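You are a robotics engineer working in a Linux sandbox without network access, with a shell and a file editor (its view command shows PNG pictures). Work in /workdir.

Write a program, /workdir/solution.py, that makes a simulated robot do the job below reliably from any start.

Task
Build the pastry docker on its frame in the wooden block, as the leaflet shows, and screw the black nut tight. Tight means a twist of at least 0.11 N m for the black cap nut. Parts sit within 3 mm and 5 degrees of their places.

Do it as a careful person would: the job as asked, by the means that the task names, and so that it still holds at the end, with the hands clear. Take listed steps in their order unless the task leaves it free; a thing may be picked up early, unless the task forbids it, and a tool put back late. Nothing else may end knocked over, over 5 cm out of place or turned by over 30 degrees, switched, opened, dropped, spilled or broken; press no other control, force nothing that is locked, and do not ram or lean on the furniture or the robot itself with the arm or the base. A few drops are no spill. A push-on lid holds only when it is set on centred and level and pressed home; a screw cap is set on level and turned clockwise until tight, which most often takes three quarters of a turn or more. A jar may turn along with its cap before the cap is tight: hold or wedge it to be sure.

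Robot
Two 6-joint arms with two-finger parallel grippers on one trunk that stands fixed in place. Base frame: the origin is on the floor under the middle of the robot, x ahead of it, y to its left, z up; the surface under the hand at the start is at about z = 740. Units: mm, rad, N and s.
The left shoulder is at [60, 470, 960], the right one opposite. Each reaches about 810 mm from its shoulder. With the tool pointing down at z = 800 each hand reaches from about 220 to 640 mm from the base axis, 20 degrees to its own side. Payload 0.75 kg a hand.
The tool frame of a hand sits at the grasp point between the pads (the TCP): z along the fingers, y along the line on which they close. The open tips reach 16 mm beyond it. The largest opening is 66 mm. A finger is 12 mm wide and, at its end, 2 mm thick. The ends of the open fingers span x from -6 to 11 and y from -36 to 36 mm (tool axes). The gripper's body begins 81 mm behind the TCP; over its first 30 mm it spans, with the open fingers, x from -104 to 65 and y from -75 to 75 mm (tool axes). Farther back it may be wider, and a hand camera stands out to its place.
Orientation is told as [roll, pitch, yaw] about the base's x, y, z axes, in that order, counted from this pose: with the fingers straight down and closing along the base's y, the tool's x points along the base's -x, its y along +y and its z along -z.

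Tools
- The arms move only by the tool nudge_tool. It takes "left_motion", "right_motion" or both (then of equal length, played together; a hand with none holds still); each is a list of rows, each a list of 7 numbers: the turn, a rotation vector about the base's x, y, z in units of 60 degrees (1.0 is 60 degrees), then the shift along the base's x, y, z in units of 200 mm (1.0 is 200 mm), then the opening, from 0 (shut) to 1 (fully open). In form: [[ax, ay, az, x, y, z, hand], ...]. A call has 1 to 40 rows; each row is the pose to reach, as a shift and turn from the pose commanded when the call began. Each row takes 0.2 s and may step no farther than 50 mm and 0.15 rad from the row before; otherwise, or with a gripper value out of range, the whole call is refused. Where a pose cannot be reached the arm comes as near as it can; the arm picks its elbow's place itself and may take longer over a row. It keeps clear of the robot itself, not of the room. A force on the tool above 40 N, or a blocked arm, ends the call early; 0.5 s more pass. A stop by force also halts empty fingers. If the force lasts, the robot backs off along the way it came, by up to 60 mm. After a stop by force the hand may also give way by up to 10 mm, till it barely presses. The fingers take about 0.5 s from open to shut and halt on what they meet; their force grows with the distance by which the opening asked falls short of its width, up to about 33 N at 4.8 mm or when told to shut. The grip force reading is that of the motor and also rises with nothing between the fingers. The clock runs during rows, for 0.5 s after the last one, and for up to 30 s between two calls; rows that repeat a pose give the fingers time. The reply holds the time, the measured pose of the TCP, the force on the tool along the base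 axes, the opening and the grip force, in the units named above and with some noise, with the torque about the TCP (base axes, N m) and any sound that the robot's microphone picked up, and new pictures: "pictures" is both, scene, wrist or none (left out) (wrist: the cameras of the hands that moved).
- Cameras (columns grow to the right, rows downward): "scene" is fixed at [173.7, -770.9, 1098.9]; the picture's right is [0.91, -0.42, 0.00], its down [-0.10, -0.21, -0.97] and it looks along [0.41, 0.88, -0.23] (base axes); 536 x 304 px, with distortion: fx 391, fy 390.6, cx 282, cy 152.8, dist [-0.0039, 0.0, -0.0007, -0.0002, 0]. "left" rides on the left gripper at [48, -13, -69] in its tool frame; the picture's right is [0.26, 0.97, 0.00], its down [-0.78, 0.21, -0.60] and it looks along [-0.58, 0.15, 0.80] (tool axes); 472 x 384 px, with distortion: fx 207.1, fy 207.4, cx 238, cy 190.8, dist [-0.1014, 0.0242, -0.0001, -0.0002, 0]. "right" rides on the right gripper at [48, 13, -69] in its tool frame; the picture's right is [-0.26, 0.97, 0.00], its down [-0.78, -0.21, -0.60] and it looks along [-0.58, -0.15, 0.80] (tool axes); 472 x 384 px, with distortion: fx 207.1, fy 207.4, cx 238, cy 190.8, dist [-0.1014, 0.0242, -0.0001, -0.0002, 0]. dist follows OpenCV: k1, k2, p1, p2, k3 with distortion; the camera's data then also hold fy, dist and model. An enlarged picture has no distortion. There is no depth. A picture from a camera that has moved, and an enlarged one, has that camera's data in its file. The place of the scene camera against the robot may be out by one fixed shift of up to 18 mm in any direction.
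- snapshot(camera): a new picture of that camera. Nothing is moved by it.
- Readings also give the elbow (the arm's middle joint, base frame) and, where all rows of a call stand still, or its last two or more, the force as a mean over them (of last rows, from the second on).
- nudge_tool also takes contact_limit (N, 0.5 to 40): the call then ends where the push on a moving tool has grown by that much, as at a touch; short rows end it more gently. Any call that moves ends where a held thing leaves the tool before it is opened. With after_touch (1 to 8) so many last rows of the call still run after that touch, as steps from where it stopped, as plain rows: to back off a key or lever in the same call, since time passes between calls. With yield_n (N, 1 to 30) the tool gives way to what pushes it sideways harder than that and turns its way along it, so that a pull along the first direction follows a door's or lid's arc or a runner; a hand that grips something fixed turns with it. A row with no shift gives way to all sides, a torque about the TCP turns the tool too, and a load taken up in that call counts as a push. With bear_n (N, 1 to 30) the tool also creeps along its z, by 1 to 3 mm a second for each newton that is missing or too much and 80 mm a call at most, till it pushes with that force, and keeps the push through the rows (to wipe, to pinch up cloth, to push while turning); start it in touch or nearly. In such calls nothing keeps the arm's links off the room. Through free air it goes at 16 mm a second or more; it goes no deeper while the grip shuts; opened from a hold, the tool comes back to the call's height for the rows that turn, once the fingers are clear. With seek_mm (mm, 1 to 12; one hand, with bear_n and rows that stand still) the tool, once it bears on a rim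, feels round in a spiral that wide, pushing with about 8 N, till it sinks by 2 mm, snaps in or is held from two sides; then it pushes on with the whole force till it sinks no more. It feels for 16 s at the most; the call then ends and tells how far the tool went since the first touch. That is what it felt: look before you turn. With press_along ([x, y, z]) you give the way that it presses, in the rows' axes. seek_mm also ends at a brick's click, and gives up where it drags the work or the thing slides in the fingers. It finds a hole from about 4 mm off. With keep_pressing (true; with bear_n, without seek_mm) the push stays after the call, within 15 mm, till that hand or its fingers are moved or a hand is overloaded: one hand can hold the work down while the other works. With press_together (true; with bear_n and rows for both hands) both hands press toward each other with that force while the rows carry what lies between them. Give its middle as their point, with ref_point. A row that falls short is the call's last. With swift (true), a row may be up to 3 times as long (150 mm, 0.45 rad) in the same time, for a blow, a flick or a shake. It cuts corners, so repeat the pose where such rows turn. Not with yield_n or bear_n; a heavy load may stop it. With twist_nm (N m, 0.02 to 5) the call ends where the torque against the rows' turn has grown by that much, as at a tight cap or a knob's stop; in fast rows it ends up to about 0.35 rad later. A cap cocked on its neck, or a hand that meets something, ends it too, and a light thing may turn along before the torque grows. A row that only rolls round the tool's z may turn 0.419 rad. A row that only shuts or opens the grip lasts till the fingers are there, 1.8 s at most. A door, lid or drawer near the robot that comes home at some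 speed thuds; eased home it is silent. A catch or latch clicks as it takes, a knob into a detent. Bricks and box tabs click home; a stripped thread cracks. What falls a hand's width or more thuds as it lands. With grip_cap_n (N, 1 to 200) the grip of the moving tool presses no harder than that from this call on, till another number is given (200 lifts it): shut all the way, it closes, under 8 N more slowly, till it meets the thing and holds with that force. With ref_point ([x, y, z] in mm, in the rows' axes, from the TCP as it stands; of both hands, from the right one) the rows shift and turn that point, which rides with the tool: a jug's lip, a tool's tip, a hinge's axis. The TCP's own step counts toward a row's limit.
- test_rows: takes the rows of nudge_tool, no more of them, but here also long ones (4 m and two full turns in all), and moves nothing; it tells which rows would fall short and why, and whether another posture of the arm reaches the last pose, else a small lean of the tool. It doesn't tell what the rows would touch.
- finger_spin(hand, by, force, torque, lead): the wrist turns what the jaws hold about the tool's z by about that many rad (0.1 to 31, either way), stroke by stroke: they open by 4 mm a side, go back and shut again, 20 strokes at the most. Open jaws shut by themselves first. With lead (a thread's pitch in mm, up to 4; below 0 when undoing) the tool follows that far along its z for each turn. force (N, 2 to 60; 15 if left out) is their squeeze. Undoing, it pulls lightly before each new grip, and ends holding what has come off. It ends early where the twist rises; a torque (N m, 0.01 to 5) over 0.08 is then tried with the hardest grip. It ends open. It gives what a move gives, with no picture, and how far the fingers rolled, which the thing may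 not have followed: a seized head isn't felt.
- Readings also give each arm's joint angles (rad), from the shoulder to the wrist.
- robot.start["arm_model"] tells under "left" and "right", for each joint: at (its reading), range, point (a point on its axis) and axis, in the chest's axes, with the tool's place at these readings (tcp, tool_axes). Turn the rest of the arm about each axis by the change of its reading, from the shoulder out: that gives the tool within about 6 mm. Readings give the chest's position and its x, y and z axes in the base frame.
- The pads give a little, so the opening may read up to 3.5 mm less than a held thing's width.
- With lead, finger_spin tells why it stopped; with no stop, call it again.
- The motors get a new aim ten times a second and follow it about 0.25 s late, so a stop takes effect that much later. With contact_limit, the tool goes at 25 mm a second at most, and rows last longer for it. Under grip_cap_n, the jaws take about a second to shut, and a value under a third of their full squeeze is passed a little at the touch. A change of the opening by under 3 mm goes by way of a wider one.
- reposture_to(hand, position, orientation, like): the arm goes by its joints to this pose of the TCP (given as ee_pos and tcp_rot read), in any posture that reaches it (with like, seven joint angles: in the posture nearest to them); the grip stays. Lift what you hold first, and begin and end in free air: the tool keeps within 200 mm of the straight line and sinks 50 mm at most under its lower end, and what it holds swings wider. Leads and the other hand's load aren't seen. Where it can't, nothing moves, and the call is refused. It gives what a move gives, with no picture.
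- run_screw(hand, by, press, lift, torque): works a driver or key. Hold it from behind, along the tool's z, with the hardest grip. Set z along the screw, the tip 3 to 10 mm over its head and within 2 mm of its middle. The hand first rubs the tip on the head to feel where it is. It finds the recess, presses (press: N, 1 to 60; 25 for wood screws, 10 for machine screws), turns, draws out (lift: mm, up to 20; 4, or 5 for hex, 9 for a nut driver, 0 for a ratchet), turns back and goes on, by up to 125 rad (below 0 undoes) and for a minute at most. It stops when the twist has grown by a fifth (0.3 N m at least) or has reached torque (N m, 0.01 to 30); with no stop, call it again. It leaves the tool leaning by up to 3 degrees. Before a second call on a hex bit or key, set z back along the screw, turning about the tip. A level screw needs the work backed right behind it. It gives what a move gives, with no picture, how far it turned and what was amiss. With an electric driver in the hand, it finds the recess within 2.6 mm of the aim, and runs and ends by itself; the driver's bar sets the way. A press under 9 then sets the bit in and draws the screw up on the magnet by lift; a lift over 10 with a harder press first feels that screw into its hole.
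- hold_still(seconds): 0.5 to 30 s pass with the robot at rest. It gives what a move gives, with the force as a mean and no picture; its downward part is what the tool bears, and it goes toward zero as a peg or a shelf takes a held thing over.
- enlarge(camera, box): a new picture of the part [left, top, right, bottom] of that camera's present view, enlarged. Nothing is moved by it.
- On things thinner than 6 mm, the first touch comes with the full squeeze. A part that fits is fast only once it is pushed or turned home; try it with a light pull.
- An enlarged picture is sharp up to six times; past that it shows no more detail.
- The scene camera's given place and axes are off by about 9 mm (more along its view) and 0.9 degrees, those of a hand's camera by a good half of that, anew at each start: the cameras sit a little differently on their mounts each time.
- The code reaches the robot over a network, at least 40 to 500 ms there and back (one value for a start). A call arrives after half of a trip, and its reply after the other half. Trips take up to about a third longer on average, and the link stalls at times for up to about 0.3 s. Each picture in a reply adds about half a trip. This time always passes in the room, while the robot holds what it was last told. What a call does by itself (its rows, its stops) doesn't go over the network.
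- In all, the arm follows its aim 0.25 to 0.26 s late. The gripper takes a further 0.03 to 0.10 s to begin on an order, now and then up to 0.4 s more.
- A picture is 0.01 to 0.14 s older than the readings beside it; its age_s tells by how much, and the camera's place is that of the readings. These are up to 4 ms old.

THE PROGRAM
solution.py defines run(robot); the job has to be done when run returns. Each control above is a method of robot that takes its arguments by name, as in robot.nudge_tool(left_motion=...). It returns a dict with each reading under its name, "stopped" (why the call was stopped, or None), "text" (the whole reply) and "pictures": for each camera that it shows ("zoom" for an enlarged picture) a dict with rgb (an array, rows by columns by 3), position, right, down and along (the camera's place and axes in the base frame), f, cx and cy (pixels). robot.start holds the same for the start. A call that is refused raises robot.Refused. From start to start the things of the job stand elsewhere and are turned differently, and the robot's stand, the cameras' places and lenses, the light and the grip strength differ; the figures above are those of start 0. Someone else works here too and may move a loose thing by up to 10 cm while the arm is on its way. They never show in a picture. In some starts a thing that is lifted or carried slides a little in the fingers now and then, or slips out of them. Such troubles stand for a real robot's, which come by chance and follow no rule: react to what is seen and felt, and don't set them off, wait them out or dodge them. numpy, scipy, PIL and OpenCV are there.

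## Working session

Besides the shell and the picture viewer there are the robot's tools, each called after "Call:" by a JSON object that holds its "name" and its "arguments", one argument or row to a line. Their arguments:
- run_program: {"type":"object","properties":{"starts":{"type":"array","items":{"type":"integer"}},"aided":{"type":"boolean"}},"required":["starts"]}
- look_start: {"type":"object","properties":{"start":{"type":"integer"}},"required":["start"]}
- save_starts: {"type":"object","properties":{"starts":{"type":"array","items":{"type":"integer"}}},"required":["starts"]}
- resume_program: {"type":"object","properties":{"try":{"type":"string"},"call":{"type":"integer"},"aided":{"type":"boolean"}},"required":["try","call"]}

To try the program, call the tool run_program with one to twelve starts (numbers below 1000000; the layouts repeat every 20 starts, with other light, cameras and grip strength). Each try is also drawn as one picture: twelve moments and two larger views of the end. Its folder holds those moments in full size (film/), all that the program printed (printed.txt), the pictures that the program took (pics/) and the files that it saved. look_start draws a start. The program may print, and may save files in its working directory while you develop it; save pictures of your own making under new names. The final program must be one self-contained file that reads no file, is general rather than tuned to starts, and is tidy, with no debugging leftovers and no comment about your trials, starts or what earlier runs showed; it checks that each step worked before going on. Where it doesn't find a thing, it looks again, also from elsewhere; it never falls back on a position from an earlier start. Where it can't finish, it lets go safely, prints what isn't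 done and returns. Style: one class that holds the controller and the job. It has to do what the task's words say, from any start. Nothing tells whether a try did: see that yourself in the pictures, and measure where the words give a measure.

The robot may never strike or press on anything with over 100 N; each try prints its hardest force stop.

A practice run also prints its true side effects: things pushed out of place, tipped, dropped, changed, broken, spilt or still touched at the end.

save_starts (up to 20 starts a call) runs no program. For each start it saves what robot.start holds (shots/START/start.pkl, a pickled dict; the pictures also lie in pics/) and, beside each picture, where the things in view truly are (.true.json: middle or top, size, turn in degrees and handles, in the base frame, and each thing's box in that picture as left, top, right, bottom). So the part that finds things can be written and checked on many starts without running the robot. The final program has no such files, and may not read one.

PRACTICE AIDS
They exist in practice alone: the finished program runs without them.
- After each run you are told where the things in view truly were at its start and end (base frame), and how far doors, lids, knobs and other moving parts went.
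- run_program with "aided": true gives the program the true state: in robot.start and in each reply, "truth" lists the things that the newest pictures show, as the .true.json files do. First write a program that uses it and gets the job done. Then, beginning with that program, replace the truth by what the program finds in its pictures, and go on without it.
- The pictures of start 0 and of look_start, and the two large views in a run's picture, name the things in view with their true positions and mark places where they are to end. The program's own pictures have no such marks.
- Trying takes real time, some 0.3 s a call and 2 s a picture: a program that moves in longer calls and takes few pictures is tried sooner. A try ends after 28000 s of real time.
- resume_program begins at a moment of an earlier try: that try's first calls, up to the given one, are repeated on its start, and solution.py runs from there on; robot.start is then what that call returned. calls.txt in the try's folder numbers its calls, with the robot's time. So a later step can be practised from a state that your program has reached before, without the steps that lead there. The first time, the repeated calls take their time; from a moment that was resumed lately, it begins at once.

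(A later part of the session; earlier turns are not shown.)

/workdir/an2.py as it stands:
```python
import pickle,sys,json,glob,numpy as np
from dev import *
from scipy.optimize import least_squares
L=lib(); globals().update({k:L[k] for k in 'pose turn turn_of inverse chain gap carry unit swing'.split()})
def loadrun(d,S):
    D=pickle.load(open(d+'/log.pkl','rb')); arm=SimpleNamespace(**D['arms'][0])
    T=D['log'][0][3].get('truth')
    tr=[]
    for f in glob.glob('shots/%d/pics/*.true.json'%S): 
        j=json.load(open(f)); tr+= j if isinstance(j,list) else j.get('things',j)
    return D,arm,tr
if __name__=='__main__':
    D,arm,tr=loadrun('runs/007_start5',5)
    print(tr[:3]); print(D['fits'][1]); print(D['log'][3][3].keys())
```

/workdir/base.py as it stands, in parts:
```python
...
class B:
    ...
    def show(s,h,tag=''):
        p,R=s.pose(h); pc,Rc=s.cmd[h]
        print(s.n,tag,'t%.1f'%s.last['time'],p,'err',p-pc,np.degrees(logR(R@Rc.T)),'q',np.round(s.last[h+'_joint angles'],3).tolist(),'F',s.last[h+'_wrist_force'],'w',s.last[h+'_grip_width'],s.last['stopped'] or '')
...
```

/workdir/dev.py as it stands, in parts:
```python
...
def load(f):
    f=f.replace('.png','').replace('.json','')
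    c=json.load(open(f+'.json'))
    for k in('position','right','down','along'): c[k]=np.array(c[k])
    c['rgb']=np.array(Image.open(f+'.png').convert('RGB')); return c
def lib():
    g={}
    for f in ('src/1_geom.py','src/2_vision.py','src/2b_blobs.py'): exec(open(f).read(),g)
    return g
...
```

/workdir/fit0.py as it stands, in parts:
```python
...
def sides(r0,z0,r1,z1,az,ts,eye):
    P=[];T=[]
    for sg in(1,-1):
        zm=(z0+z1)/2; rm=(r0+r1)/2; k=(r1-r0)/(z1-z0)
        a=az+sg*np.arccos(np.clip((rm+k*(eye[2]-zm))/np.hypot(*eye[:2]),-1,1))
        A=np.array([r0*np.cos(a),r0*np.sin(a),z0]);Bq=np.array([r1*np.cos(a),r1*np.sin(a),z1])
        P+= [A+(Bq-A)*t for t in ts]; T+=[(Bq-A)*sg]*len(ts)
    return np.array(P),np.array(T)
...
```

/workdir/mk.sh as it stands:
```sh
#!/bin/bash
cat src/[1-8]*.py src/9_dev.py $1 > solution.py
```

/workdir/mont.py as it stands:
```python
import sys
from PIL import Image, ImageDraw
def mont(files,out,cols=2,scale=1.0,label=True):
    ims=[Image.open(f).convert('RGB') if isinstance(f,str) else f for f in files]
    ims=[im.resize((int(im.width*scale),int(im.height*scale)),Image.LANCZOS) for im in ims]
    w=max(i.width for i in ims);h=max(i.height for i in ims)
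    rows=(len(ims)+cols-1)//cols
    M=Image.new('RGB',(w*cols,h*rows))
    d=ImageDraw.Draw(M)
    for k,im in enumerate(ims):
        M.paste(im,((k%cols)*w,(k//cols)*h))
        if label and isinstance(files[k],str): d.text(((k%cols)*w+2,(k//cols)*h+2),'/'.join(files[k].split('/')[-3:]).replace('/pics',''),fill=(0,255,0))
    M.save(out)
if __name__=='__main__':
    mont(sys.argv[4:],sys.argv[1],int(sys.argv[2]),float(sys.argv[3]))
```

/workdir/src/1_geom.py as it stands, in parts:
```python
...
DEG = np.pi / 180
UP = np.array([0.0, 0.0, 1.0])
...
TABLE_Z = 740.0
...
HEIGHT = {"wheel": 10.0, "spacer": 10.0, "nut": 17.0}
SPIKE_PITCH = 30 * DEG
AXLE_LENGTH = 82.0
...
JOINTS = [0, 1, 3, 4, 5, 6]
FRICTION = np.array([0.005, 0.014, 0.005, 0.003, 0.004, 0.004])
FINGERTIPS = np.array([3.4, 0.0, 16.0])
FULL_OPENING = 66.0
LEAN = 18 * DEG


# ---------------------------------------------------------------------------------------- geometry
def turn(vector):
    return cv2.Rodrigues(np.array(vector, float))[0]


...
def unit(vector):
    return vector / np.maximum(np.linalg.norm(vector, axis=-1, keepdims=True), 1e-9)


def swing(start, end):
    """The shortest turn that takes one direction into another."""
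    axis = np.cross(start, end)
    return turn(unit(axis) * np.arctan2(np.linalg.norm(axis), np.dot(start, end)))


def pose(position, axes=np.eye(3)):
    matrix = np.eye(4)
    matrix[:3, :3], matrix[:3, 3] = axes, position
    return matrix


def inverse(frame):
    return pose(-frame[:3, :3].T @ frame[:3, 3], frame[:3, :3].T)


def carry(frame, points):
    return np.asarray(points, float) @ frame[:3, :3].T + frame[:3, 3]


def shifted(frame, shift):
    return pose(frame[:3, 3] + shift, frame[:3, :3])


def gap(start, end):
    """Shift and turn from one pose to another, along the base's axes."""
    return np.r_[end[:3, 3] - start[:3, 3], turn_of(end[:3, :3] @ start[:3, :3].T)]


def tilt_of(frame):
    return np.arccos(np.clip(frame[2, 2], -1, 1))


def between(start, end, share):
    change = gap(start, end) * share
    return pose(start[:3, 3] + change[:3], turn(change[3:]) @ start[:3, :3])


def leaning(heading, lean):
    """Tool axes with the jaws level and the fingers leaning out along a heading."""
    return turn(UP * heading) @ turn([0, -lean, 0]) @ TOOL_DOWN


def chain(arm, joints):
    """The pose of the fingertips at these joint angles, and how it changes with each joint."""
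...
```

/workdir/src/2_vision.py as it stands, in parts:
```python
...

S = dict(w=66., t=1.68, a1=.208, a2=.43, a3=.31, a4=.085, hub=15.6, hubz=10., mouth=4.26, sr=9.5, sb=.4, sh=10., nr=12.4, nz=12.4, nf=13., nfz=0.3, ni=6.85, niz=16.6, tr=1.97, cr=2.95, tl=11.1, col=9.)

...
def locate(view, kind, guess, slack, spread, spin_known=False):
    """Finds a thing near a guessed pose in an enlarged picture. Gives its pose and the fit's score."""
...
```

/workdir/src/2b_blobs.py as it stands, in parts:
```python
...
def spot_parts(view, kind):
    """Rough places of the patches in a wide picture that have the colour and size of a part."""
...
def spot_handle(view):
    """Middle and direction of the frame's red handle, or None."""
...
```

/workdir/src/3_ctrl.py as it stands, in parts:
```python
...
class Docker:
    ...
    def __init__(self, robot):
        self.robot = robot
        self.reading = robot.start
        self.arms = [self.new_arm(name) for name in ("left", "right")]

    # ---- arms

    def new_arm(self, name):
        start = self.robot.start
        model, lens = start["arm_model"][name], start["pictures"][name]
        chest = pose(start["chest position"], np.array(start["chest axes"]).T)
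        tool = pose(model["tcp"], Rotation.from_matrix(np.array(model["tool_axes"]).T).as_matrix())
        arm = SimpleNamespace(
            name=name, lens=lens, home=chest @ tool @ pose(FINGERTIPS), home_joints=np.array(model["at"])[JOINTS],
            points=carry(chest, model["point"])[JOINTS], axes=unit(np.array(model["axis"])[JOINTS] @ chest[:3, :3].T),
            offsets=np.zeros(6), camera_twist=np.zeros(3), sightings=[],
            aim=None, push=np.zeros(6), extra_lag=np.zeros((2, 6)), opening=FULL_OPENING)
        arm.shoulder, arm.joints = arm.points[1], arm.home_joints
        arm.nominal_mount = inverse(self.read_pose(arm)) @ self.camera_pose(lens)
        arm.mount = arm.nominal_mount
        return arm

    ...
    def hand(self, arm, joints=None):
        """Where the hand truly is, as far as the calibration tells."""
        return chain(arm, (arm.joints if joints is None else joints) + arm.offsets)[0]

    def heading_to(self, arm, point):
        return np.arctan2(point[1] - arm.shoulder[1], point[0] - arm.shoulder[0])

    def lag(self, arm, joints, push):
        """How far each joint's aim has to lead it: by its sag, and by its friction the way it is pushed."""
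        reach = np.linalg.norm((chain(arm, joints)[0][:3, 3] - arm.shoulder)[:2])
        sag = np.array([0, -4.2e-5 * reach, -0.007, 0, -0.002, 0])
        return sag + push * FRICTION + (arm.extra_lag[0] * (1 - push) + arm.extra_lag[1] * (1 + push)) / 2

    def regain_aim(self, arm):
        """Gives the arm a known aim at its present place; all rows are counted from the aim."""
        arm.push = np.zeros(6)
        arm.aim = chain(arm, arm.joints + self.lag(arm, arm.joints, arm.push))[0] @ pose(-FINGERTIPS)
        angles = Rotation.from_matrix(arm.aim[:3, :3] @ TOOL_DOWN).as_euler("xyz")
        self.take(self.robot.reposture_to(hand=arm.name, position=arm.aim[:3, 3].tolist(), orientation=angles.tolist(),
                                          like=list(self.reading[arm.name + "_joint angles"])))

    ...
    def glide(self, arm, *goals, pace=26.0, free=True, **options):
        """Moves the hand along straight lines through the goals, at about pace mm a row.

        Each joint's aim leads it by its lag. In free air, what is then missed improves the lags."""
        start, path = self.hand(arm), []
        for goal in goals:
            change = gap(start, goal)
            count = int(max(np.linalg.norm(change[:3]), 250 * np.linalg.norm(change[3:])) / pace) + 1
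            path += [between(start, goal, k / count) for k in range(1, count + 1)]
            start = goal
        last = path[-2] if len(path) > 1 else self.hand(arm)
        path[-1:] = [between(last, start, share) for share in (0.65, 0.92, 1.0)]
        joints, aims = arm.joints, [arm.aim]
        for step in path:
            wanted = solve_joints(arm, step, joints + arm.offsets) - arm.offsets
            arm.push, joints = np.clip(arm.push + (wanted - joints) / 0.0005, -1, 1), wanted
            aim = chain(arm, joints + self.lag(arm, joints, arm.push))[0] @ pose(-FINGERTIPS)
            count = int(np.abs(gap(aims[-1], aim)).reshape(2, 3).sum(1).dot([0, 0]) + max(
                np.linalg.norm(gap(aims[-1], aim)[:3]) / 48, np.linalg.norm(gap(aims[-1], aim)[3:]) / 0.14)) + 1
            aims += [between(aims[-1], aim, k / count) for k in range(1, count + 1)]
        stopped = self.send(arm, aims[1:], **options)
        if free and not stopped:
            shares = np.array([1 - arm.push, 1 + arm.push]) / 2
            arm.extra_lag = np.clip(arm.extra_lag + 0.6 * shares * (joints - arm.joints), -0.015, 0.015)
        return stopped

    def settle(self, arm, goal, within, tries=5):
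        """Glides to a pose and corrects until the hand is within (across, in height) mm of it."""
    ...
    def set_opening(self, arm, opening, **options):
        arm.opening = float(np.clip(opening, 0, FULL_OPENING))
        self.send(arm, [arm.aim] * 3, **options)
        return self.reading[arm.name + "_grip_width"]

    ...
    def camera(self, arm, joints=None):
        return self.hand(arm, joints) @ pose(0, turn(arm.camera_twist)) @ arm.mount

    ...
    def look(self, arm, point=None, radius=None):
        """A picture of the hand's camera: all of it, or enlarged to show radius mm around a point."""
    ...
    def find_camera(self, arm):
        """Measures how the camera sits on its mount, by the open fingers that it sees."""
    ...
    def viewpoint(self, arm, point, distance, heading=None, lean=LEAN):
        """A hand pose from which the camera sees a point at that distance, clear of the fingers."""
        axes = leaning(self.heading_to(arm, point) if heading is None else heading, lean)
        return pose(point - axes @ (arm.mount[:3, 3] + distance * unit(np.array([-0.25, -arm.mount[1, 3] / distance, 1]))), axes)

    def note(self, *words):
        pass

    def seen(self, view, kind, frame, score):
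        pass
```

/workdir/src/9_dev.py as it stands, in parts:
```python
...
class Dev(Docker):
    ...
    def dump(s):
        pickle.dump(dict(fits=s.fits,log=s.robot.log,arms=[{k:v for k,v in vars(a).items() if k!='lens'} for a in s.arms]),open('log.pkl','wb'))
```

```bash
cd /workdir && cat > an3.py <<'EOF'
from an2 import *
def go(d,S,minsc=.55):
    D,arm,tr=loadrun(d,S)
    obs=[]
    for f in D['fits']:
        if f['kind']=='fingers' or f['score']<minsc: continue
        rel=inverse(f['cam'])@f['frame']
        k=f['kind']
        if k in('tip','collar'): P=np.array([536,64.5,865 if k=='tip' else 783.5]); key=k
        else:
            c=[t for t in tr if k in t['name']]; t=min(c,key=lambda t:np.linalg.norm(np.array(t['centre'])-f['frame'][:3,3]))
            P=np.array([*t['centre'][:2],749.]); key=k+str(P[:2])
        obs.append((f['joints'],rel,P,k,key,f['n']))
    keys=sorted(set(o[4] for o in obs))
    def model(x,name):
        off=x[:6]; tw=x[6:9]; sh=x[9:12]; wr=x[12:15]; ws=x[15:18]
        out=[]
        for q,rel,P,k,key,n in obs:
            H=chain(arm,q+off)[0]
            H=pose(H[:3,3]+ws,turn(wr)@H[:3,:3])
            out.append(H@pose(sh,turn(tw))@arm.mount@rel)
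        return out
    def res(x,free,show=False):
        F=model(x,0); r=[]
        for G,(q,rel,P,k,key,n) in zip(F,obs):
            Pk=P+x[18+3*keys.index(key):21+3*keys.index(key)]
            w=1/.15 if k=='wheel' else 1/2.
            r+=list((G[:3,3]-Pk)/.3)+list(np.degrees(G[:2,2])*w)
            if show: print(n,k,G[:3,3]-Pk,np.degrees(G[:2,2]))
        return np.r_[r,x[:18]/free,x[18:]/.4]
    for name,free in dict(joints=[.1]*6+[1e-6]*12,joints_tw=[.1]*6+[.02]*3+[1e-6]*9,joints_tw_sh=[.1]*6+[.02]*3+[3]*3+[1e-6]*6,world=[1e-6]*6+[.02]*3+[3]*3+[.1]*3+[10]*3,tool=[1e-6]*6+[.1]*3+[10]*3+[1e-6]*3+[10]*3,all=[.1]*6+[.02]*3+[3]*3+[.1]*3+[10]*3).items():
        free=np.array(free,float)
        s=least_squares(res,np.zeros(18+3*len(keys)),args=(free,),x_scale=np.r_[free,[1]*3*len(keys)])
        x=s.x
        print(name,'cost %.1f'%s.cost,'off',np.degrees(x[:6]),'tw',np.degrees(x[6:9]),'sh',x[9:12],'wr',np.degrees(x[12:15]),'ws',x[15:18])
        if name==sys.argv[1]: res(x,free,True)
go('runs/007_start5',5); go('runs/007_start10',10)
EOF
python an3.py joints_tw
```

```text
joints cost 305.8 off [-2.41 -1.36  2.2   7.3  -2.97  2.79] tw [ 0. -0.  0.] sh [ 0. -0.  0.] wr [-0. -0. -0.] ws [-0.  0. -0.]
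joints_tw cost 149.0 off [-2.35 -1.15  1.77  6.9  -2.22  2.45] tw [ 0.92 -0.56  0.84] sh [ 0. -0. -0.] wr [-0. -0.  0.] ws [-0.  0.  0.]
8 wheel [ 0.11 -0.09 -0.69] [-0.1   0.16]
10 wheel [-0.25  0.05  0.05] [0.02 0.03]
12 wheel [-0.06  0.38  0.38] [-0.03 -0.11]
14 wheel [-0.16  0.37  0.57] [-0.14 -0.24]
16 wheel [-0.39  0.17  0.25] [-0.03 -0.07]
18 wheel [-0.26  0.18  0.08] [0.1  0.08]
20 wheel [ 0.2  -0.16  0.05] [ 0.17 -0.01]
22 wheel [ 0.59 -0.46  0.3 ] [ 0.34 -0.03]
24 wheel [ 0.11 -0.22 -0.18] [0.18 0.  ]
26 wheel [-0.06 -0.14  0.26] [ 0.06 -0.02]
28 wheel [ 1.42 -0.62  0.59] [ 0.01 -0.08]
30 wheel [-0.65  0.43 -0.36] [-0.19  0.02]
32 wheel [-0.22  0.46 -1.78] [ 0.08 -0.13]
37 wheel [-0.33 -0.18 -0.47] [0.1  0.13]
39 wheel [ 0.37 -0.27  0.31] [-0.09  0.07]
41 wheel [0.43 0.23 0.4 ] [-0.19 -0.3 ]
43 wheel [ 0.26 -0.13 -0.18] [-0.1   0.04]
45 wheel [ 0.74 -0.59  0.35] [0.24 0.12]
47 wheel [-0.85  0.15 -0.22] [-0.18 -0.13]
52 nut [-0.58 -0.05 -0.21] [-2.19 -0.04]
54 nut [0.14 0.01 0.3 ] [-2.63  0.03]
56 nut [ 0.03  0.14 -0.15] [-1.95 -0.92]
63 spacer [ 0.51 -0.07 -0.37] [ 1.   -0.78]
65 spacer [ 1.33 -0.66  0.15] [ 1.12 -0.86]
67 spacer [-0.39  0.2  -0.01] [ 0.56 -0.48]
joints_tw_sh cost 126.2 off [-2.48 -0.98  1.37  7.03 -1.9   1.52] tw [ 0.8  -0.67 -0.06] sh [ 1.3  -0.75 -0.23] wr [-0. -0.  0.] ws [-0.  0.  0.]
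world cost 2015.4 off [ 0. -0. -0.  0. -0. -0.] tw [3.43 0.9  6.54] sh [2.81 7.08 6.84] wr [-6.48  0.5  12.63] ws [ 1.94  0.35 12.71]
tool cost 4408.8 off [ 0. -0. -0.  0. -0.  0.] tw [ 5.9  -1.68 -3.75] sh [4.71 9.94 1.48] wr [-0.  0.  0.] ws [ 3.03 -4.45  7.6 ]
all cost 26.5 off [-2.37 -0.12 -0.37  6.94 -1.69  1.67] tw [ 0.57 -0.15 -0.06] sh [-0.02 -0.88  0.17] wr [-0.09  0.19 -0.18] ws [-8.74  4.53 -1.12]
joints cost 157.7 off [ 0.07  0.12 -0.26 -0.07  0.11 -0.79] tw [-0. -0. -0.] sh [-0.  0.  0.] wr [-0. -0.  0.] ws [-0.  0. -0.]
joints_tw cost 57.2 off [ 0.04  0.25 -0.5   0.02  0.59 -0.58] tw [-0.33 -0.61 -0.43] sh [-0.  0.  0.] wr [ 0. -0. -0.] ws [ 0. -0. -0.]
8 wheel [ 0.11 -0.1   0.11] [-0.06  0.09]
10 wheel [-0.09  0.33 -0.01] [ 0.07 -0.  ]
12 wheel [-0.09 -0.38  0.02] [ 0.05 -0.13]
14 wheel [-0.14 -0.45 -0.04] [ 0.   -0.34]
16 wheel [-0.1  -0.04  0.18] [ 0.04 -0.15]
18 wheel [-0.2  -0.07 -0.02] [0.02 0.04]
20 wheel [0.16 0.3  0.04] [0.1  0.15]
22 wheel [0.31 0.44 0.04] [0.11 0.2 ]
24 wheel [-0.07  0.05 -0.06] [0.15 0.2 ]
26 wheel [0.   0.1  0.13] [ 0.02 -0.01]
28 wheel [-0.45 -0.12  0.03] [ 0.08 -0.06]
30 wheel [-0.16  0.01 -0.11] [ 0.02 -0.  ]
32 wheel [ 0.49 -0.12 -0.14] [-0.07  0.03]
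37 wheel [ 0.18 -0.02  0.17] [0.07 0.04]
39 wheel [-0.12 -0.    0.14] [0.03 0.03]
41 wheel [ 0.09 -0.47 -0.03] [ 0.06 -0.24]
43 wheel [-0.18 -0.02  0.1 ] [0.06 0.04]
45 wheel [-0.03  0.37  0.06] [0.03 0.23]
47 wheel [ 0.16 -0.1  -0.38] [-0.07  0.04]
52 nut [-0.2   0.05  0.58] [-2.26 -0.29]
54 nut [-0.37 -0.08  0.25] [-2.42 -0.04]
56 nut [ 0.5  -0.05 -0.39] [-2.66 -0.91]
63 spacer [ 0.1  -0.05 -0.11] [ 0.94 -0.55]
72 tip [-0.27 -0.12  0.25] [ 0.12 -0.24]
73 collar [-0.07 -0.02  0.29] [ 0.25 -0.69]
76 tip [-0.02 -0.18 -0.38] [-0.35 -0.27]
77 collar [-0.23  0.17  0.39] [ 0.54 -0.51]
79 tip [0.02 0.38 0.14] [-0.12  0.12]
80 collar [ 0.24  0.17 -0.35] [0.45 0.12]
82 tip [0.3  0.65 0.27] [-0.35  0.39]
83 collar [ 0.28 -0.19 -0.84] [ 0.15 -0.04]
87 tip [0.1  0.19 0.02] [-0.18  0.17]
88 collar [ 0.24 -0.01 -0.38] [0.45 0.16]
92 tip [ 0.11 -0.28 -0.28] [-0.07 -0.21]
93 collar [-0.15  0.06  0.4 ] [ 0.81 -0.47]
96 tip [-0.28 -0.35 -0.12] [-0.21 -0.27]
97 collar [-0.3   0.07  0.37] [ 0.42 -1.21]
joints_tw_sh cost 39.3 off [ 0.07 -0.14 -0.04 -0.03  0.32 -0.14] tw [-0.27 -0.43  0.  ] sh [-0.42  0.2   1.74] wr [ 0. -0. -0.] ws [-0.  0. -0.]
world cost 41.8 off [ 0. -0. -0.  0.  0.  0.] tw [-0.2  -0.37 -0.02] sh [-1.13  0.24  1.26] wr [ 0.18 -0.   -0.24] ws [-1.4  0.1  0.5]
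tool cost 43.6 off [ 0. -0. -0. -0.  0. -0.] tw [-0.29 -0.29  0.17] sh [-1.17  0.09  1.35] wr [ 0. -0. -0.] ws [-1.41  0.27  0.57]
all cost 31.7 off [-0.17 -0.09 -0.44  0.07  0.5   0.05] tw [-0.22 -0.29 -0.  ] sh [-1.18  0.28  0.17] wr [ 0.21 -0.07 -0.29] ws [-2.6  -1.05 -3.45]
```

```bash
cd /workdir && ls runs/005_start0/pics/*.png runs/004_start0/pics/*.png | head -60; python mont.py v/a.png 3 1.0 runs/007_start10/raw_072.png runs/007_start10/raw_073.png runs/007_start10/raw_083.png start0/pics/000_left.png start0/pics/000_right.png start0/pics/000_scene.png
```

```text
runs/004_start0/pics/000_left.png
runs/004_start0/pics/000_right.png
runs/004_start0/pics/000_scene.png
runs/004_start0/pics/002_left.png
runs/004_start0/pics/003_zoom.png
runs/004_start0/pics/004_left.png
runs/004_start0/pics/006_zoom.png
runs/004_start0/pics/007_left.png
runs/004_start0/pics/008_zoom.png
runs/004_start0/pics/009_left.png
runs/004_start0/pics/010_zoom.png
runs/004_start0/pics/012_right.png
runs/004_start0/pics/013_zoom.png
runs/004_start0/pics/016_zoom.png
runs/004_start0/pics/018_zoom.png
runs/004_start0/pics/019_right.png
runs/004_start0/pics/020_scene.png
runs/005_start0/pics/000_left.png
runs/005_start0/pics/000_right.png
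runs/005_start0/pics/000_scene.png
```

View /workdir/v/a.png

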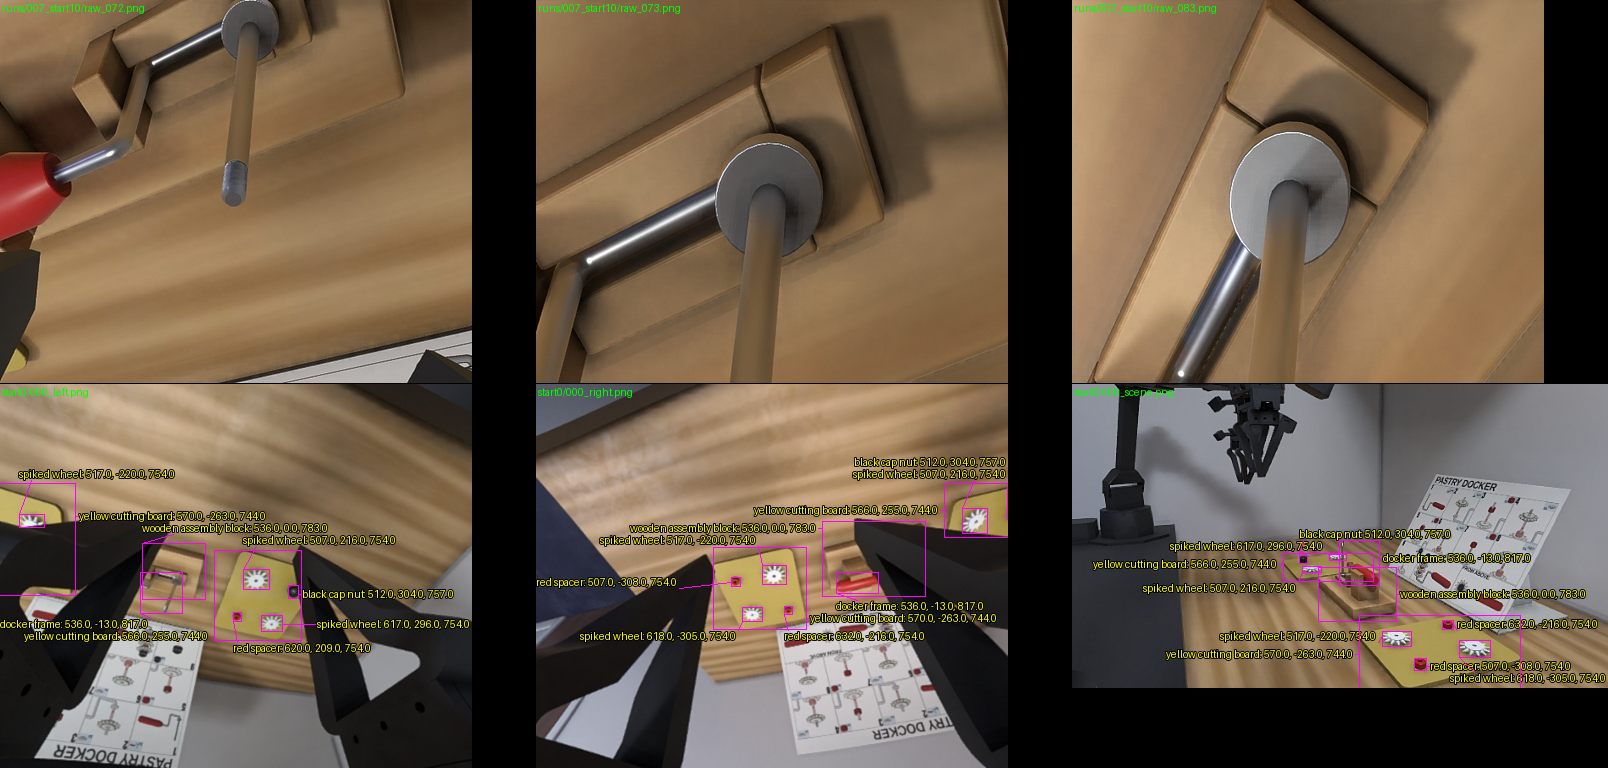

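```bash
cd /workdir && grep miss runs/007_start5/printed.txt | cut -c1-150 | awk 'NR%3==0'; grep settle runs/007_start5/printed.txt runs/007_start10/printed.txt | cut -c1-150; cat shots/3/pics/000_scene.true.json | python -c "
import json,sys
for t in json.load(sys.stdin): print(t)" | cut -c1-250
```

```text
[11 14s] miss [ 1.23  0.17 -0.14] [ 0.45  0.    2.3   2.19 -4.34 -1.62 -0.14 -0.79  1.14  0.74 -5.73  1.21]
[17 24s] miss [-0.65  0.94 -0.5 ] [-0.33  1.52 -2.32  1.61  0.11 -5.01 -0.44 -0.36  2.03 -0.31 -0.12  0.22]
[23 32s] miss [-0.52 -0.08 -0.22] [ 0.36  2.38 -2.57  2.11  3.86 -3.86 -0.43  0.53  0.29 -1.28 -3.95  1.82]
[29 41s] miss [-0.49  0.26 -0.21] [ 1.09  1.94 -5.38  5.65 -0.92  0.39 -1.28 -0.63  3.87 -0.74  2.12 -1.73]
[38 54s] miss [-3.62  0.22 -0.87] [-0.66  7.58 -1.42  7.07 -1.7   0.51 -2.91 -0.36  3.87  0.38  2.74 -5.38]
[44 64s] miss [ 1.46 -0.29 -0.14] [-0.51  3.5  -5.43  1.38 -0.94 -5.35 -0.14  1.79  3.87  2.35  0.74 -0.82]
[53 77s] miss [ 0.78  0.71 -0.16] [ 0.06  6.18 -8.92  4.96  7.93  2.48 -2.7   1.16 -1.59 -0.15  0.43 -5.83]
[62 89s] miss [-1.9   1.14 -2.65] [ 1.99  9.11 -6.87 -1.39  1.49  5.51  0.07  1.41  0.53 -2.74  4.05  4.5 ]
runs/007_start5/printed.txt:[70 101s] settle [0.5  1.3  0.54] [ 0.31 -0.04 -0.03]
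runs/007_start5/printed.txt:[71 102s] settle [1.04 0.77 0.78] [-0.17 -0.53  0.17]
runs/007_start5/printed.txt:[72 104s] settle [0.08 0.05 2.46] [-0.23  0.05  0.18]
runs/007_start5/printed.txt:[75 106s] settle [-2.36 -2.17 -0.23] [-0.01  0.15 -0.01]
runs/007_start5/printed.txt:[76 108s] settle [-0.49  0.99 -0.44] [0.22 0.26 0.09]
runs/007_start5/printed.txt:[77 109s] settle [ 0.31 -0.77  0.49] [-0.31 -0.12 -0.2 ]
runs/007_start5/printed.txt:[80 112s] settle [-0.42  0.6   0.57] [ 0.25  0.14 -0.43]
runs/007_start5/printed.txt:[83 115s] settle [ 1.99 -0.62  0.07] [-0.18 -0.21 -0.07]
runs/007_start5/printed.txt:[84 117s] settle [ 0.63 -0.17 -0.44] [0.  0.  0.1]
runs/007_start5/printed.txt:[87 120s] settle [-2.41  1.02 -3.04] [ 0.31  0.49 -0.13]
runs/007_start5/printed.txt:[88 121s] settle [2.11 0.35 1.18] [ 0.03 -0.29 -0.05]
runs/007_start5/printed.txt:[89 122s] settle [ 0.66 -0.92  2.29] [-0.22 -0.43  0.07]
runs/007_start5/printed.txt:[92 126s] settle [0.03 0.93 0.48] [ 0.01 -0.16  0.13]
runs/007_start5/printed.txt:[95 129s] settle [0.04 0.9  1.37] [-0.2  -0.19  0.  ]
runs/007_start10/printed.txt:[70 106s] settle [-0.59 -1.63  1.6 ] [-0.07 -0.09 -0.43]
runs/007_start10/printed.txt:[71 108s] settle [ 0.85 -0.14  1.3 ] [-0.15 -0.17 -0.2 ]
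runs/007_start10/printed.txt:[74 110s] settle [0.77 0.77 0.21] [ 0.07  0.08 -0.26]
runs/007_start10/printed.txt:[75 112s] settle [ 0.07  0.67 -0.19] [ 0.07  0.08 -0.15]
runs/007_start10/printed.txt:[78 115s] settle [-0.01 -0.19  0.33] [-0.2  -0.11  0.08]
runs/007_start10/printed.txt:[81 118s] settle [-0.91 -0.16 -0.12] [-0.11 -0.03 -0.03]
runs/007_start10/printed.txt:[84 121s] settle [-1.21 -1.31  0.3 ] [-0.11  0.19  0.29]
runs/007_start10/printed.txt:[85 123s] settle [-0.5   1.06 -2.33] [0.5  0.16 0.12]
runs/007_start10/printed.txt:[86 124s] settle [ 0.06  0.34 -1.81] [0.09 0.3  0.11]
runs/007_start10/printed.txt:[89 128s] settle [ 1.52 -1.41  3.  ] [-0.26 -0.31 -0.26]
runs/007_start10/printed.txt:[90 129s] settle [ 0.77 -0.76  2.4 ] [-0.11 -0.13 -0.03]
runs/007_start10/printed.txt:[91 130s] settle [0.28 0.34 1.1 ] [-0.11 -0.13  0.08]
runs/007_start10/printed.txt:[94 134s] settle [0.52 1.03 0.39] [-0.14 -0.15  0.3 ]
runs/007_start10/printed.txt:[95 136s] settle [-0.47  0.41  0.17] [ 0.24  0.13 -0.26]
time_s
things
```

```bash
cd /workdir && python - <<'EOF'
import re
p='src/1_geom.py'; s=open(p).read()
s=s.replace("FRICTION = np.array([0.005, 0.014, 0.005, 0.003, 0.004, 0.004])","FRICTION = np.array([0.0045, 0.012, 0.008, 0.002, 0.004, 0.004])")
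s=s.replace("LEAN = 18 * DEG\n","LEAN = 18 * DEG\nREACH = 665.0\n")
s=s.replace('''SPIKE_PITCH = 30 * DEG''','''GRIP_HEIGHT = {"wheel": 2.4, "spacer": 4.0, "nut": 5.5}
GOOD_FIT = {"wheel": 0.45, "spacer": 0.42, "nut": 0.36, "tip": 0.5, "collar": 0.55}
SPIKE_PITCH = 30 * DEG''')
s=s.replace('''def tilt_of(frame):''','''def spin_of(frame):
    level = swing(frame[:3, 2], UP) @ frame[:3, 0]
    return np.arctan2(level[1], level[0])


def upright(frame):
    return pose(frame[:3, 3], turn(UP * spin_of(frame)))


def wrapped(angle, period):
    return (angle + period / 2) % period - period / 2


def tilt_of(frame):''')
open(p,'w').write(s)
p='src/3_ctrl.py'; s=open(p).read()
s=s.replace("sag = np.array([0, -4.2e-5 * reach, -0.007, 0, -0.002, 0])","sag = np.array([0, -3.8e-5 * reach, -0.009, 0, -0.002, 0])")
s=s.replace('''            count = int(np.abs(gap(aims[-1], aim)).reshape(2, 3).sum(1).dot([0, 0]) + max(
                np.linalg.norm(gap(aims[-1], aim)[:3]) / 48, np.linalg.norm(gap(aims[-1], aim)[3:]) / 0.14)) + 1
''','''            count = int((np.linalg.norm(gap(aims[-1], aim).reshape(2, 3), axis=1) / (48, 0.14)).max()) + 1
''')
s=s.replace("camera_twist=np.zeros(3), sightings=[],","camera_twist=np.zeros(3), things=[], calibrated=False,")
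s=s.replace('''        self.arms = [self.new_arm(name) for name in ("left", "right")]
''','''        self.arms = [self.new_arm(name) for name in ("left", "right")]
        self.builder, self.helper = self.arms
        self.working = None
        self.spotted = []
        self.axle = self.tip = self.handle = None
''')
s=s.replace('''    def note(self, *words):
        pass

    def seen(self, view, kind, frame, score):
        pass
''','''    def note(self, *words):
        pass

    def seen(self, view, kind, frame, score):
        pass

    def measure(self, arm, kind, guess, slack, spread=(20, 0.01), spin_known=False):
        """Enlarges a thing near its guessed pose. Gives the joint angles and its pose before the camera, or None."""
        middle = carry(guess, [0, 0, HEIGHT.get(kind, -10) / 2])
        view = self.look(arm, middle, WIDTH.get(kind, 18) / 2 + slack + 4)
        frame, score = locate(view, kind, guess, slack, spread, spin_known)
        self.seen(view, kind, frame, score)
        return (view.joints, inverse(view.frame) @ frame) if score > GOOD_FIT[kind] else None

    def sight(self, arm, thing, slack):
        """Measures a resting thing anew and lets that improve the calibration. Tells whether it was there."""
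        spread = (20, 0.15 if thing.kind == "wheel" else 0.01)
        found = self.measure(arm, thing.kind, thing.frame, slack, spread, bool(thing.sightings) and slack < 8)
        if found is None:
            return False
        frame = self.camera(arm, found[0]) @ found[1]
        if arm.calibrated and np.linalg.norm(gap(thing.frame, frame)[:3]) > 5:
            thing.sightings = []
        if not thing.sightings:
            arm.things.append(SimpleNamespace(kind=thing.kind, sightings=thing.sightings))
        thing.sightings.append(found)
        if not arm.calibrated or tilt_of(frame) < 2 * DEG:
            self.calibrate(arm)
        else:
            thing.sightings.pop()
        thing.frame = self.camera(arm, found[0]) @ found[1]
        return True

    def calibrate(self, arm):
        """Fits the joints' offsets and the camera's twist so that things seen stay put and wheels lie level."""
        usual = DEG * np.array([0.1, 2, 2, 4, 4, 4, 0.5, 0.5, 0.5])

        def misses(values):
            arm.offsets, arm.camera_twist = values[:6], values[6:]
            found = [values / usual]
            for thing in arm.things:
                frames = np.array([self.camera(arm, joints) @ seen for joints, seen in thing.sightings])
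                if len(frames) > 1:
                    found.append((frames[:, :3, 3] - frames[:, :3, 3].mean(0)) / (0.35, 0.35, 0.5))
                if len(frames) and thing.kind == "wheel":
                    spins = wrapped(np.array([spin_of(frame) - spin_of(frames[0]) for frame in frames]), SPIKE_PITCH)
                    found += [frames[:, :2, 2] / (0.15 * DEG), (spins - spins.mean()) / (0.25 * DEG)]
            return np.concatenate([np.ravel(miss) for miss in found])

        fit = least_squares(misses, np.r_[arm.offsets, arm.camera_twist], x_scale=usual, loss="soft_l1",
                            f_scale=2.0, ftol=1e-3, max_nfev=25)
        misses(fit.x)
        self.note("calibration", fit.x / DEG, "rms", float(np.sqrt(np.mean(fit.fun ** 2))))
''')
open(p,'w').write(s)
EOF
cat > src/4_job.py <<'EOF'

    # ---- getting about

    def near_frame(self, points, margin):
        """Whether any of the points lies, seen from above, within the margin of the docker's frame."""
        if self.tip is None:
            return True
        frame = np.linspace(self.tip.frame[:2, 3], 1.5 * self.handle[:2] - 0.5 * self.tip.frame[:2, 3], 12)
        return np.linalg.norm(np.reshape(points, (-1, 1, 3))[..., :2] - frame, axis=2).min() < margin

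    def travel(self, arm, goal):
        """Takes the hand to a pose over whatever is in the way, once the other arm is parked."""
        if self.working not in (None, arm):
            self.park(self.working)
        self.working = arm
        start = self.hand(arm)
        line = np.linspace(start[:3, 3], goal[:3, 3], 20)
        if np.linalg.norm(line[-1, :2] - line[0, :2]) < 15:
            return self.glide(arm, goal)
        way = [shifted(start, UP * max(0, self.safe_height(line[0]) - line[0, 2]))]
        for share in np.linspace(0, 1, 7)[1:]:
            step = between(start, goal, share)
            around = line[np.abs(np.linspace(0, 1, 20) - share) < 0.2]
            way.append(shifted(step, UP * max(0, self.safe_height(around) - step[2, 3])))
        if way[1][2, 3] > way[0][2, 3] and self.near_frame(line[0], 110):
            way[0][2, 3] = way[1][2, 3]
        return self.glide(arm, *way, goal, pace=32)

    def safe_height(self, points):
        if self.tip is None:
            return TABLE_Z + 80
        return self.tip.frame[2, 3] + 30 if self.near_frame(points, 105) else self.tip.frame[2, 3] - AXLE_LENGTH + 5

    def around(self, arm, reach, heading, height):
        """A point at a reach from the arm's shoulder; the heading counts toward the other arm."""
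        heading *= -np.sign(arm.shoulder[1])
        return np.array([*(arm.shoulder[:2] + reach * np.array([np.cos(heading), np.sin(heading)])), height])

    def reaches(self, arm, point):
        return 230 < np.linalg.norm(point[:2] - arm.shoulder[:2]) < REACH

    def park(self, arm):
        place = self.around(arm, 300, 20 * DEG, TABLE_Z + 190)
        self.working = arm
        self.travel(arm, pose(place, leaning(self.heading_to(arm, place), 0)))
        self.working = None

    # ---- finding things

    def survey_points(self, arm):
        return [self.around(arm, reach, heading * DEG, TABLE_Z) for reach, heading in
                ((560, 25), (560, 57), (380, 45), (400, 10), (600, 3), (660, 40), (660, 20))]

    def scan(self, arm, point, distance):
        """Takes a wide picture toward a point and notes the parts that it seems to show."""
        self.travel(arm, self.viewpoint(arm, point, distance))
        view = self.look(arm)
        fresh = [SimpleNamespace(kind=kind, frame=pose(place), sightings=[])
                 for kind in WIDTH for place in spot_parts(view, kind)]
        fresh = [part for part in fresh if not self.on_frame(view, part.frame[:3, 3])]
        self.spotted = fresh + [old for old in self.spotted if np.linalg.norm(old.frame[:2, 3] - point[:2]) > 50 and
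                                all(new.kind != old.kind or np.linalg.norm(gap(new.frame, old.frame)[:2]) > 45
                                    for new in fresh)]
        self.note("scan", [(part.kind, part.frame[:2, 3].round().tolist()) for part in fresh])
        return view, sorted(fresh, key=lambda part: np.linalg.norm(part.frame[:2, 3] - point[:2]))

    def on_frame(self, view, place):
        """Whether what is seen toward a place is the stack on the axle."""
        if self.tip is None:
            return False
        axle = self.tip.frame[:3, 3] - np.outer(np.linspace(0, AXLE_LENGTH, 10), UP)
        return np.linalg.norm(np.cross(axle - place, unit(place - view.frame[:3, 3])), axis=1).min() < 18

    def learn_arm(self, arm):
        """Calibrates an arm and its camera on a wheel, seen from several sides."""
        self.regain_aim(arm)
        camera_found = False
        for point in self.survey_points(arm):
            self.travel(arm, self.viewpoint(arm, point, 260))
            camera_found = camera_found or self.find_camera(arm)
            if not camera_found:
                continue
            for wheel in [part for part in self.scan(arm, point, 260)[1] if part.kind == "wheel"][:3]:
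                if self.reaches(arm, wheel.frame[:3, 3]) and self.circle(arm, wheel):
                    arm.calibrated, self.spotted = True, [part for part in self.spotted if part.frame[1, 3] * arm.shoulder[1] < 0]
                    self.scan(arm, point, 260)
                    return
                arm.things = []
        raise Unfinished(f"the {arm.name} arm found no wheel to calibrate on")

    def circle(self, arm, wheel):
        if not self.sight(arm, wheel, 20):
            return False
        for distance, heading, lean in ((190, 0, 18), (150, 35, 22), (150, -35, 22), (145, 0, 8), (150, 0, 30)):
            place = wheel.frame[:3, 3]
            self.glide(arm, self.viewpoint(arm, place, distance, self.heading_to(arm, place) + heading * DEG, lean * DEG))
            if not self.sight(arm, wheel, 20):
                return False
        return True

    def find_axle(self):
        """Finds the frame by its handle, then the axle's tip and collar. The arm that reaches it builds."""
        for arm in self.arms:
            for point in self.survey_points(arm)[1:] + self.survey_points(arm)[:1]:
                handle = spot_handle(self.scan(arm, point, 330)[0])
                for side in (1, -1) if handle else ():
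                    place = handle[0] + side * 115 * handle[1] + UP * 47
                    if self.reaches(arm, place) and self.confirm_axle(arm, place):
                        self.handle = handle[0]
                        self.builder, self.helper = arm, self.arms[arm is self.arms[0]]
                        return
        raise Unfinished("the frame's axle was not found")

    def confirm_axle(self, arm, place):
        tip = SimpleNamespace(kind="tip", frame=pose(place), sightings=[])
        self.glide(arm, self.viewpoint(arm, place, 165, lean=24 * DEG))
        collar = self.measure(arm, "collar", pose(place - UP * AXLE_LENGTH), 35)
        if collar is None:
            return False
        tip.frame = pose((self.camera(arm, collar[0]) @ collar[1])[:3, 3] + UP * AXLE_LENGTH)
        if not self.sight(arm, tip, 8):
            return False
        self.tip = tip
        return True

    def find(self, arm, kind):
        """Looks at the noted parts of a kind within the arm's reach. Gives the first that is there, or None."""
        for _ in range(6):
            noted = [part for part in self.spotted if part.kind == kind and self.reaches(arm, part.frame[:3, 3])]
            if not noted:
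                break
            place = min((part.frame[:3, 3] for part in noted), key=lambda at: np.linalg.norm(at - self.hand(arm)[:3, 3]))
            for part in [part for part in self.scan(arm, place, 190)[1] if part.kind == kind]:
                if np.linalg.norm(part.frame[:2, 3] - place[:2]) < 50:
                    self.spotted = [other for other in self.spotted if other is not part]
                    if self.sight(arm, part, 14):
                        return part
        return None

    # ---- handling parts

    def grasp_pose(self, arm, part):
        """Where the hand takes a part: the fingers on two spikes of a wheel."""
        heading = self.heading_to(arm, part.frame[:3, 3])
        if part.kind == "wheel":
            heading += wrapped(spin_of(part.frame) + S['spike'] - heading, SPIKE_PITCH)
        return pose(part.frame[:3, 3] + UP * GRIP_HEIGHT[part.kind], leaning(heading, LEAN))

    def pick(self, arm, part):
        """Grips a part and lifts it. Gives its pose in the hand, or None."""
        arm.opening = min(FULL_OPENING, WIDTH[part.kind] + 22)
        self.travel(arm, shifted(self.grasp_pose(arm, part), UP * 40))
        self.glide(arm, shifted(self.grasp_pose(arm, part), UP * 7))
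        if not self.sight(arm, part, 5):
            return None
        self.settle(arm, self.grasp_pose(arm, part), (1.2, 1.0), 4)
        held = inverse(self.hand(arm)) @ part.frame
        held[1, 3] = 0
        width = self.set_opening(arm, 0)
        self.note("width", width, "force", self.reading[arm.name + "_finger_force"])
        self.glide(arm, shifted(self.hand(arm), UP * 25), free=False)
        return self.check_held(arm, part.kind, held, 6)

    def holds(self, arm, kind):
        return abs(self.reading[arm.name + "_grip_width"] - WIDTH[kind] + 2) < 5

    def check_held(self, arm, kind, held, slack):
        """Measures where a part sits in the fingers. None if it is not there."""
        found = self.holds(arm, kind) and self.measure(arm, kind, self.hand(arm) @ held, slack, (6, 0.1), True)
        if not found:
            return None
        held = inverse(self.hand(arm, found[0])) @ self.camera(arm, found[0]) @ found[1]
        self.note("held", held[:3, 3], "axis", held[:3, 2], "width", self.reading[arm.name + "_grip_width"])
        return held

    def holding_at(self, held, place, heading):
        """The hand pose that has the held part upright at a place, with the fingers along a heading."""
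        axes = leaning(heading, LEAN)
        axes = swing(axes @ held[:3, 2], UP) @ axes
        return pose(place - axes @ held[:3, 3], axes)

    def thread(self, kind, held):
        """Brings the held part's bore over the axle's tip and onto it. Gives its pose in the hand, or None."""
        arm = self.builder
        heading = (self.heading_to(arm, self.tip.frame[:3, 3]) + spin_to(self.tip.frame[:3, 3], self.handle)) / 2
        self.travel(arm, self.holding_at(held, self.tip.frame[:3, 3] + UP * 44, heading))
        held = self.check_held(arm, kind, held, 6)
        if held is None or not self.sight(arm, self.tip, 6):
            return None
        tip = self.tip.frame[:3, 3]
        self.glide(arm, self.holding_at(held, tip + UP * 9, heading))
        self.settle(arm, self.holding_at(held, tip + UP * 3.5, heading), (0.7, 2.5), 6)
        return held, heading
EOF
cat >> src/1_geom.py <<'EOF'


def spin_to(start, end):
    return np.arctan2(end[1] - start[1], end[0] - start[0])


class Unfinished(Exception):
    """A step of the job could not be done."""
EOF
sed -i "s/^S = dict(w=66./S = dict(spike=0., w=66./" src/2_vision.py
cat > x2.py <<'EOF'
def truth(d,kind,near):
    c=[t for t in (d.robot.truth or []) if kind in t['name']]
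    if c:
        t=min(c,key=lambda t:np.linalg.norm(np.array(t['centre'])-near)); d.note('   TRUE',t['name'],t['centre'],'tilt',t.get('tilt'),'yaw',t.get('yaw'))
def run(robot):
    d=Dev(robot); arm=d.arms[0]
    try:
        d.learn_arm(arm); d.arms=[arm,arm]
        d.find_axle()
        d.note('tip',d.tip.frame[:3,3],d.handle)
        z=d.tip.frame[2,3]-81.5
        for level,(kind,sp) in enumerate((('wheel',0),('spacer',0),('wheel',15*DEG))):
            S['spike']=sp
            for k in range(3):
                part=d.find(arm,kind); held=d.pick(arm,part)
                if held is not None: break
                d.set_opening(arm,66)
            truth(d,kind,d.hand(arm)[:3,3])
            held,heading=d.thread(kind,held); tip=d.tip.frame[:3,3]
            d.glide(arm,d.holding_at(held,tip-UP*18,heading),pace=6,free=False)
            d.note('part at',(d.hand(arm)@held)[:3,3]-tip,d.reading['left_wrist_force'])
            held=d.check_held(arm,kind,held,5); d.note('part at',(d.hand(arm)@held)[:3,3]-tip); truth(d,kind,tip)
            d.measure(arm,'tip',d.tip.frame,5)
            d.glide(arm,d.holding_at(held,tip-UP*(81.5-10*level-1),heading),pace=10,free=False)
            d.note('part at',(d.hand(arm)@held)[:3,3]-tip,d.reading['left_wrist_force'])
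            held=d.check_held(arm,kind,held,5); d.note('part at',(d.hand(arm)@held)[:3,3]-tip); truth(d,kind,tip)
            d.set_opening(arm,min(66,WIDTH[kind]+16))
            F=upright(d.hand(arm)@held)
            h=d.hand(arm); d.glide(arm,shifted(h,UP*(tip[2]+30-h[2,3])))
            d.measure(arm,kind,F,5); truth(d,kind,tip)
    finally: d.dump()
EOF
./mk.sh x2.py; python -c "import solution"
```

```text
(no output)
```

Call:
{"name": "run_program", "arguments": {
  "starts": [5],
  "aided": true
}}

```text
start 5: the program crashed; ended at 114 s after 74 calls; force stops 0; side effects: docker spacer is still touched; docker spacer does not stay where it was left; picture: runs/008_start5/film.png
truly, at the start (base frame, mm): spiked wheel middle [511.0, 197.0, 754.0], turned -89.0 degrees; red spacer middle [625.0, -182.0, 754.0], turned -85.0 degrees; spiked wheel middle [511.0, -202.0, 754.0], turned -73.0 degrees; red spacer middle [624.0, 195.0, 754.0], turned -89.0 degrees; spiked wheel middle [617.0, 282.0, 754.0], turned -69.0 degrees; red spacer middle [513.0, -290.0, 754.0], turned -85.0 degrees; spiked wheel middle [622.0, -273.0, 754.0], turned -78.0 degrees; black cap nut middle [512.0, 285.0, 757.0], turned -89.0 degrees; docker frame middle [536.0, -13.0, 817.0], turned -90.0 degrees; yellow cutting board middle [569.0, -237.0, 744.0], turned -85.0 degrees; wooden assembly block middle [536.0, 0.0, 783.0], turned -90.0 degrees; yellow cutting board middle [568.0, 238.0, 744.0], turned -89.0 degrees
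truly, at the end (base frame, mm): spiked wheel middle [532.0, 67.0, 789.0], turned -122.0 degrees; red spacer middle [625.0, -182.0, 754.0], turned -85.0 degrees; spiked wheel middle [511.0, -202.0, 754.0], turned -73.0 degrees; red spacer middle [541.0, 58.0, 812.0], turned -140.0 degrees; spiked wheel middle [617.0, 282.0, 754.0], turned -69.0 degrees; red spacer middle [513.0, -290.0, 754.0], turned -85.0 degrees; spiked wheel middle [622.0, -273.0, 754.0], turned -78.0 degrees; black cap nut middle [512.0, 285.0, 757.0], turned -89.0 degrees; wooden assembly block middle [534.0, 2.0, 783.0], turned -89.0 degrees; docker frame middle [534.0, -11.0, 817.0], turned -88.0 degrees; yellow cutting board middle [568.0, 238.0, 744.0], turned -89.0 degrees; docker leaflet middle [836.0, 29.0, 873.0], turned -90.0 degrees; yellow cutting board middle [569.0, -237.0, 744.0], turned -85.0 degrees
125.0
[50 81s] scan [('wheel', [620.0, 256.0]), ('spacer', [624.0, 166.0])]
[51 81s] seen spacer [621.6  167.01 748.57] axis [ 0.17 -0.16] score 0.66
[51 81s] calibration [-0.    0.06 -0.49  7.03 -1.63  1.45  0.82 -0.2   0.06] rms 0.61
[54 86s] seen spacer [621.67 167.38 748.76] axis [ 0.38 -0.27] score 0.66
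[54 86s] calibration [-0.    0.04 -0.49  7.02 -1.62  1.52  0.8  -0.19  0.06] rms 0.59
[55 88s] settle [ 0.34  1.2  -0.29] [ 0.21 -0.03  0.09]
[56 90s] settle [-0.75 -0.7   0.68] [-0.16  0.33  0.01]
[57 91s] width 17.7 force 33.2
[59 93s] seen spacer [623.28 167.73 778.86] axis [0.63 0.18] score 0.68
[59 93s] held [1.61 0.66 2.57] axis [-0.32  0.01 -0.95] width 17.7
[59 93s]    TRUE red spacer [626.0, 196.0, 784.0] tilt 0 yaw -89.0
[61 97s] seen spacer [525.69  36.42 906.28] axis [-0.36 -0.38] score 0.65
[61 97s] held [1.52 0.7  2.74] axis [-0.32  0.   -0.95] width 17.7
[62 97s] seen tip [527.7   38.64 864.04] axis [-0.21 -0.18] score 0.75
[62 97s] calibration [-0.    0.1  -0.58  7.01 -1.59  1.46  0.83 -0.18  0.07] rms 0.62
[64 101s] settle [ 1.11 -0.44  3.63] [-0.07 -0.58  0.22]
[65 102s] settle [-0.75 -0.09 -3.81] [0.28 0.19 0.23]
[66 104s] settle [-0.92 -1.4   2.36] [-0.07  0.04 -0.18]
[67 105s] settle [-0.98 -1.08  0.01] [-0.18 -0.01 -0.2 ]
[68 106s] settle [-1.06 -0.1  -3.96] [ 0.29  0.21 -0.19]
[69 108s] settle [-0.43 -0.64 -0.52] [ 0.08 -0.02 -0.04]
[70 110s] part at [ 6.3  -1.81  0.15] [-4.6, 5.6, 10.2]
[71 110s] seen spacer [534.08  35.93 863.96] axis [-0.71 -0.42] score 0.67
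[71 110s] held [1.76 0.67 2.5 ] axis [-0.34  0.01 -0.94] width 17.7
[71 110s] part at [ 6.16 -1.54  0.28]
[71 110s]    TRUE red spacer [543.0, 62.0, 870.0] tilt 1 yaw -129.0
[72 110s] seen tip [530.9   38.93 857.08] axis [0.27 0.23] score 0.35
[73 114s] part at [  4.29  -5.7  -59.56] [2.6, -2.6, 1.9]
[74 114s] seen spacer [534.87  28.88 803.71] axis [-5.48  0.72] score 0.18
Traceback (most recent call last):
  File "solution.py", line 844, in run
    held=d.check_held(arm,kind,held,5); d.note('part at',(d.hand(arm)@held)[:3,3]-tip); truth(d,kind,tip)
                                                          ~~~~~~~~~~~^~~~~
ValueError: matmul: Input operand 1 does not have enough dimensions (has 0, gufunc core with signature (n?,k),(k,m?)->(n?,m?) requires 1)
```

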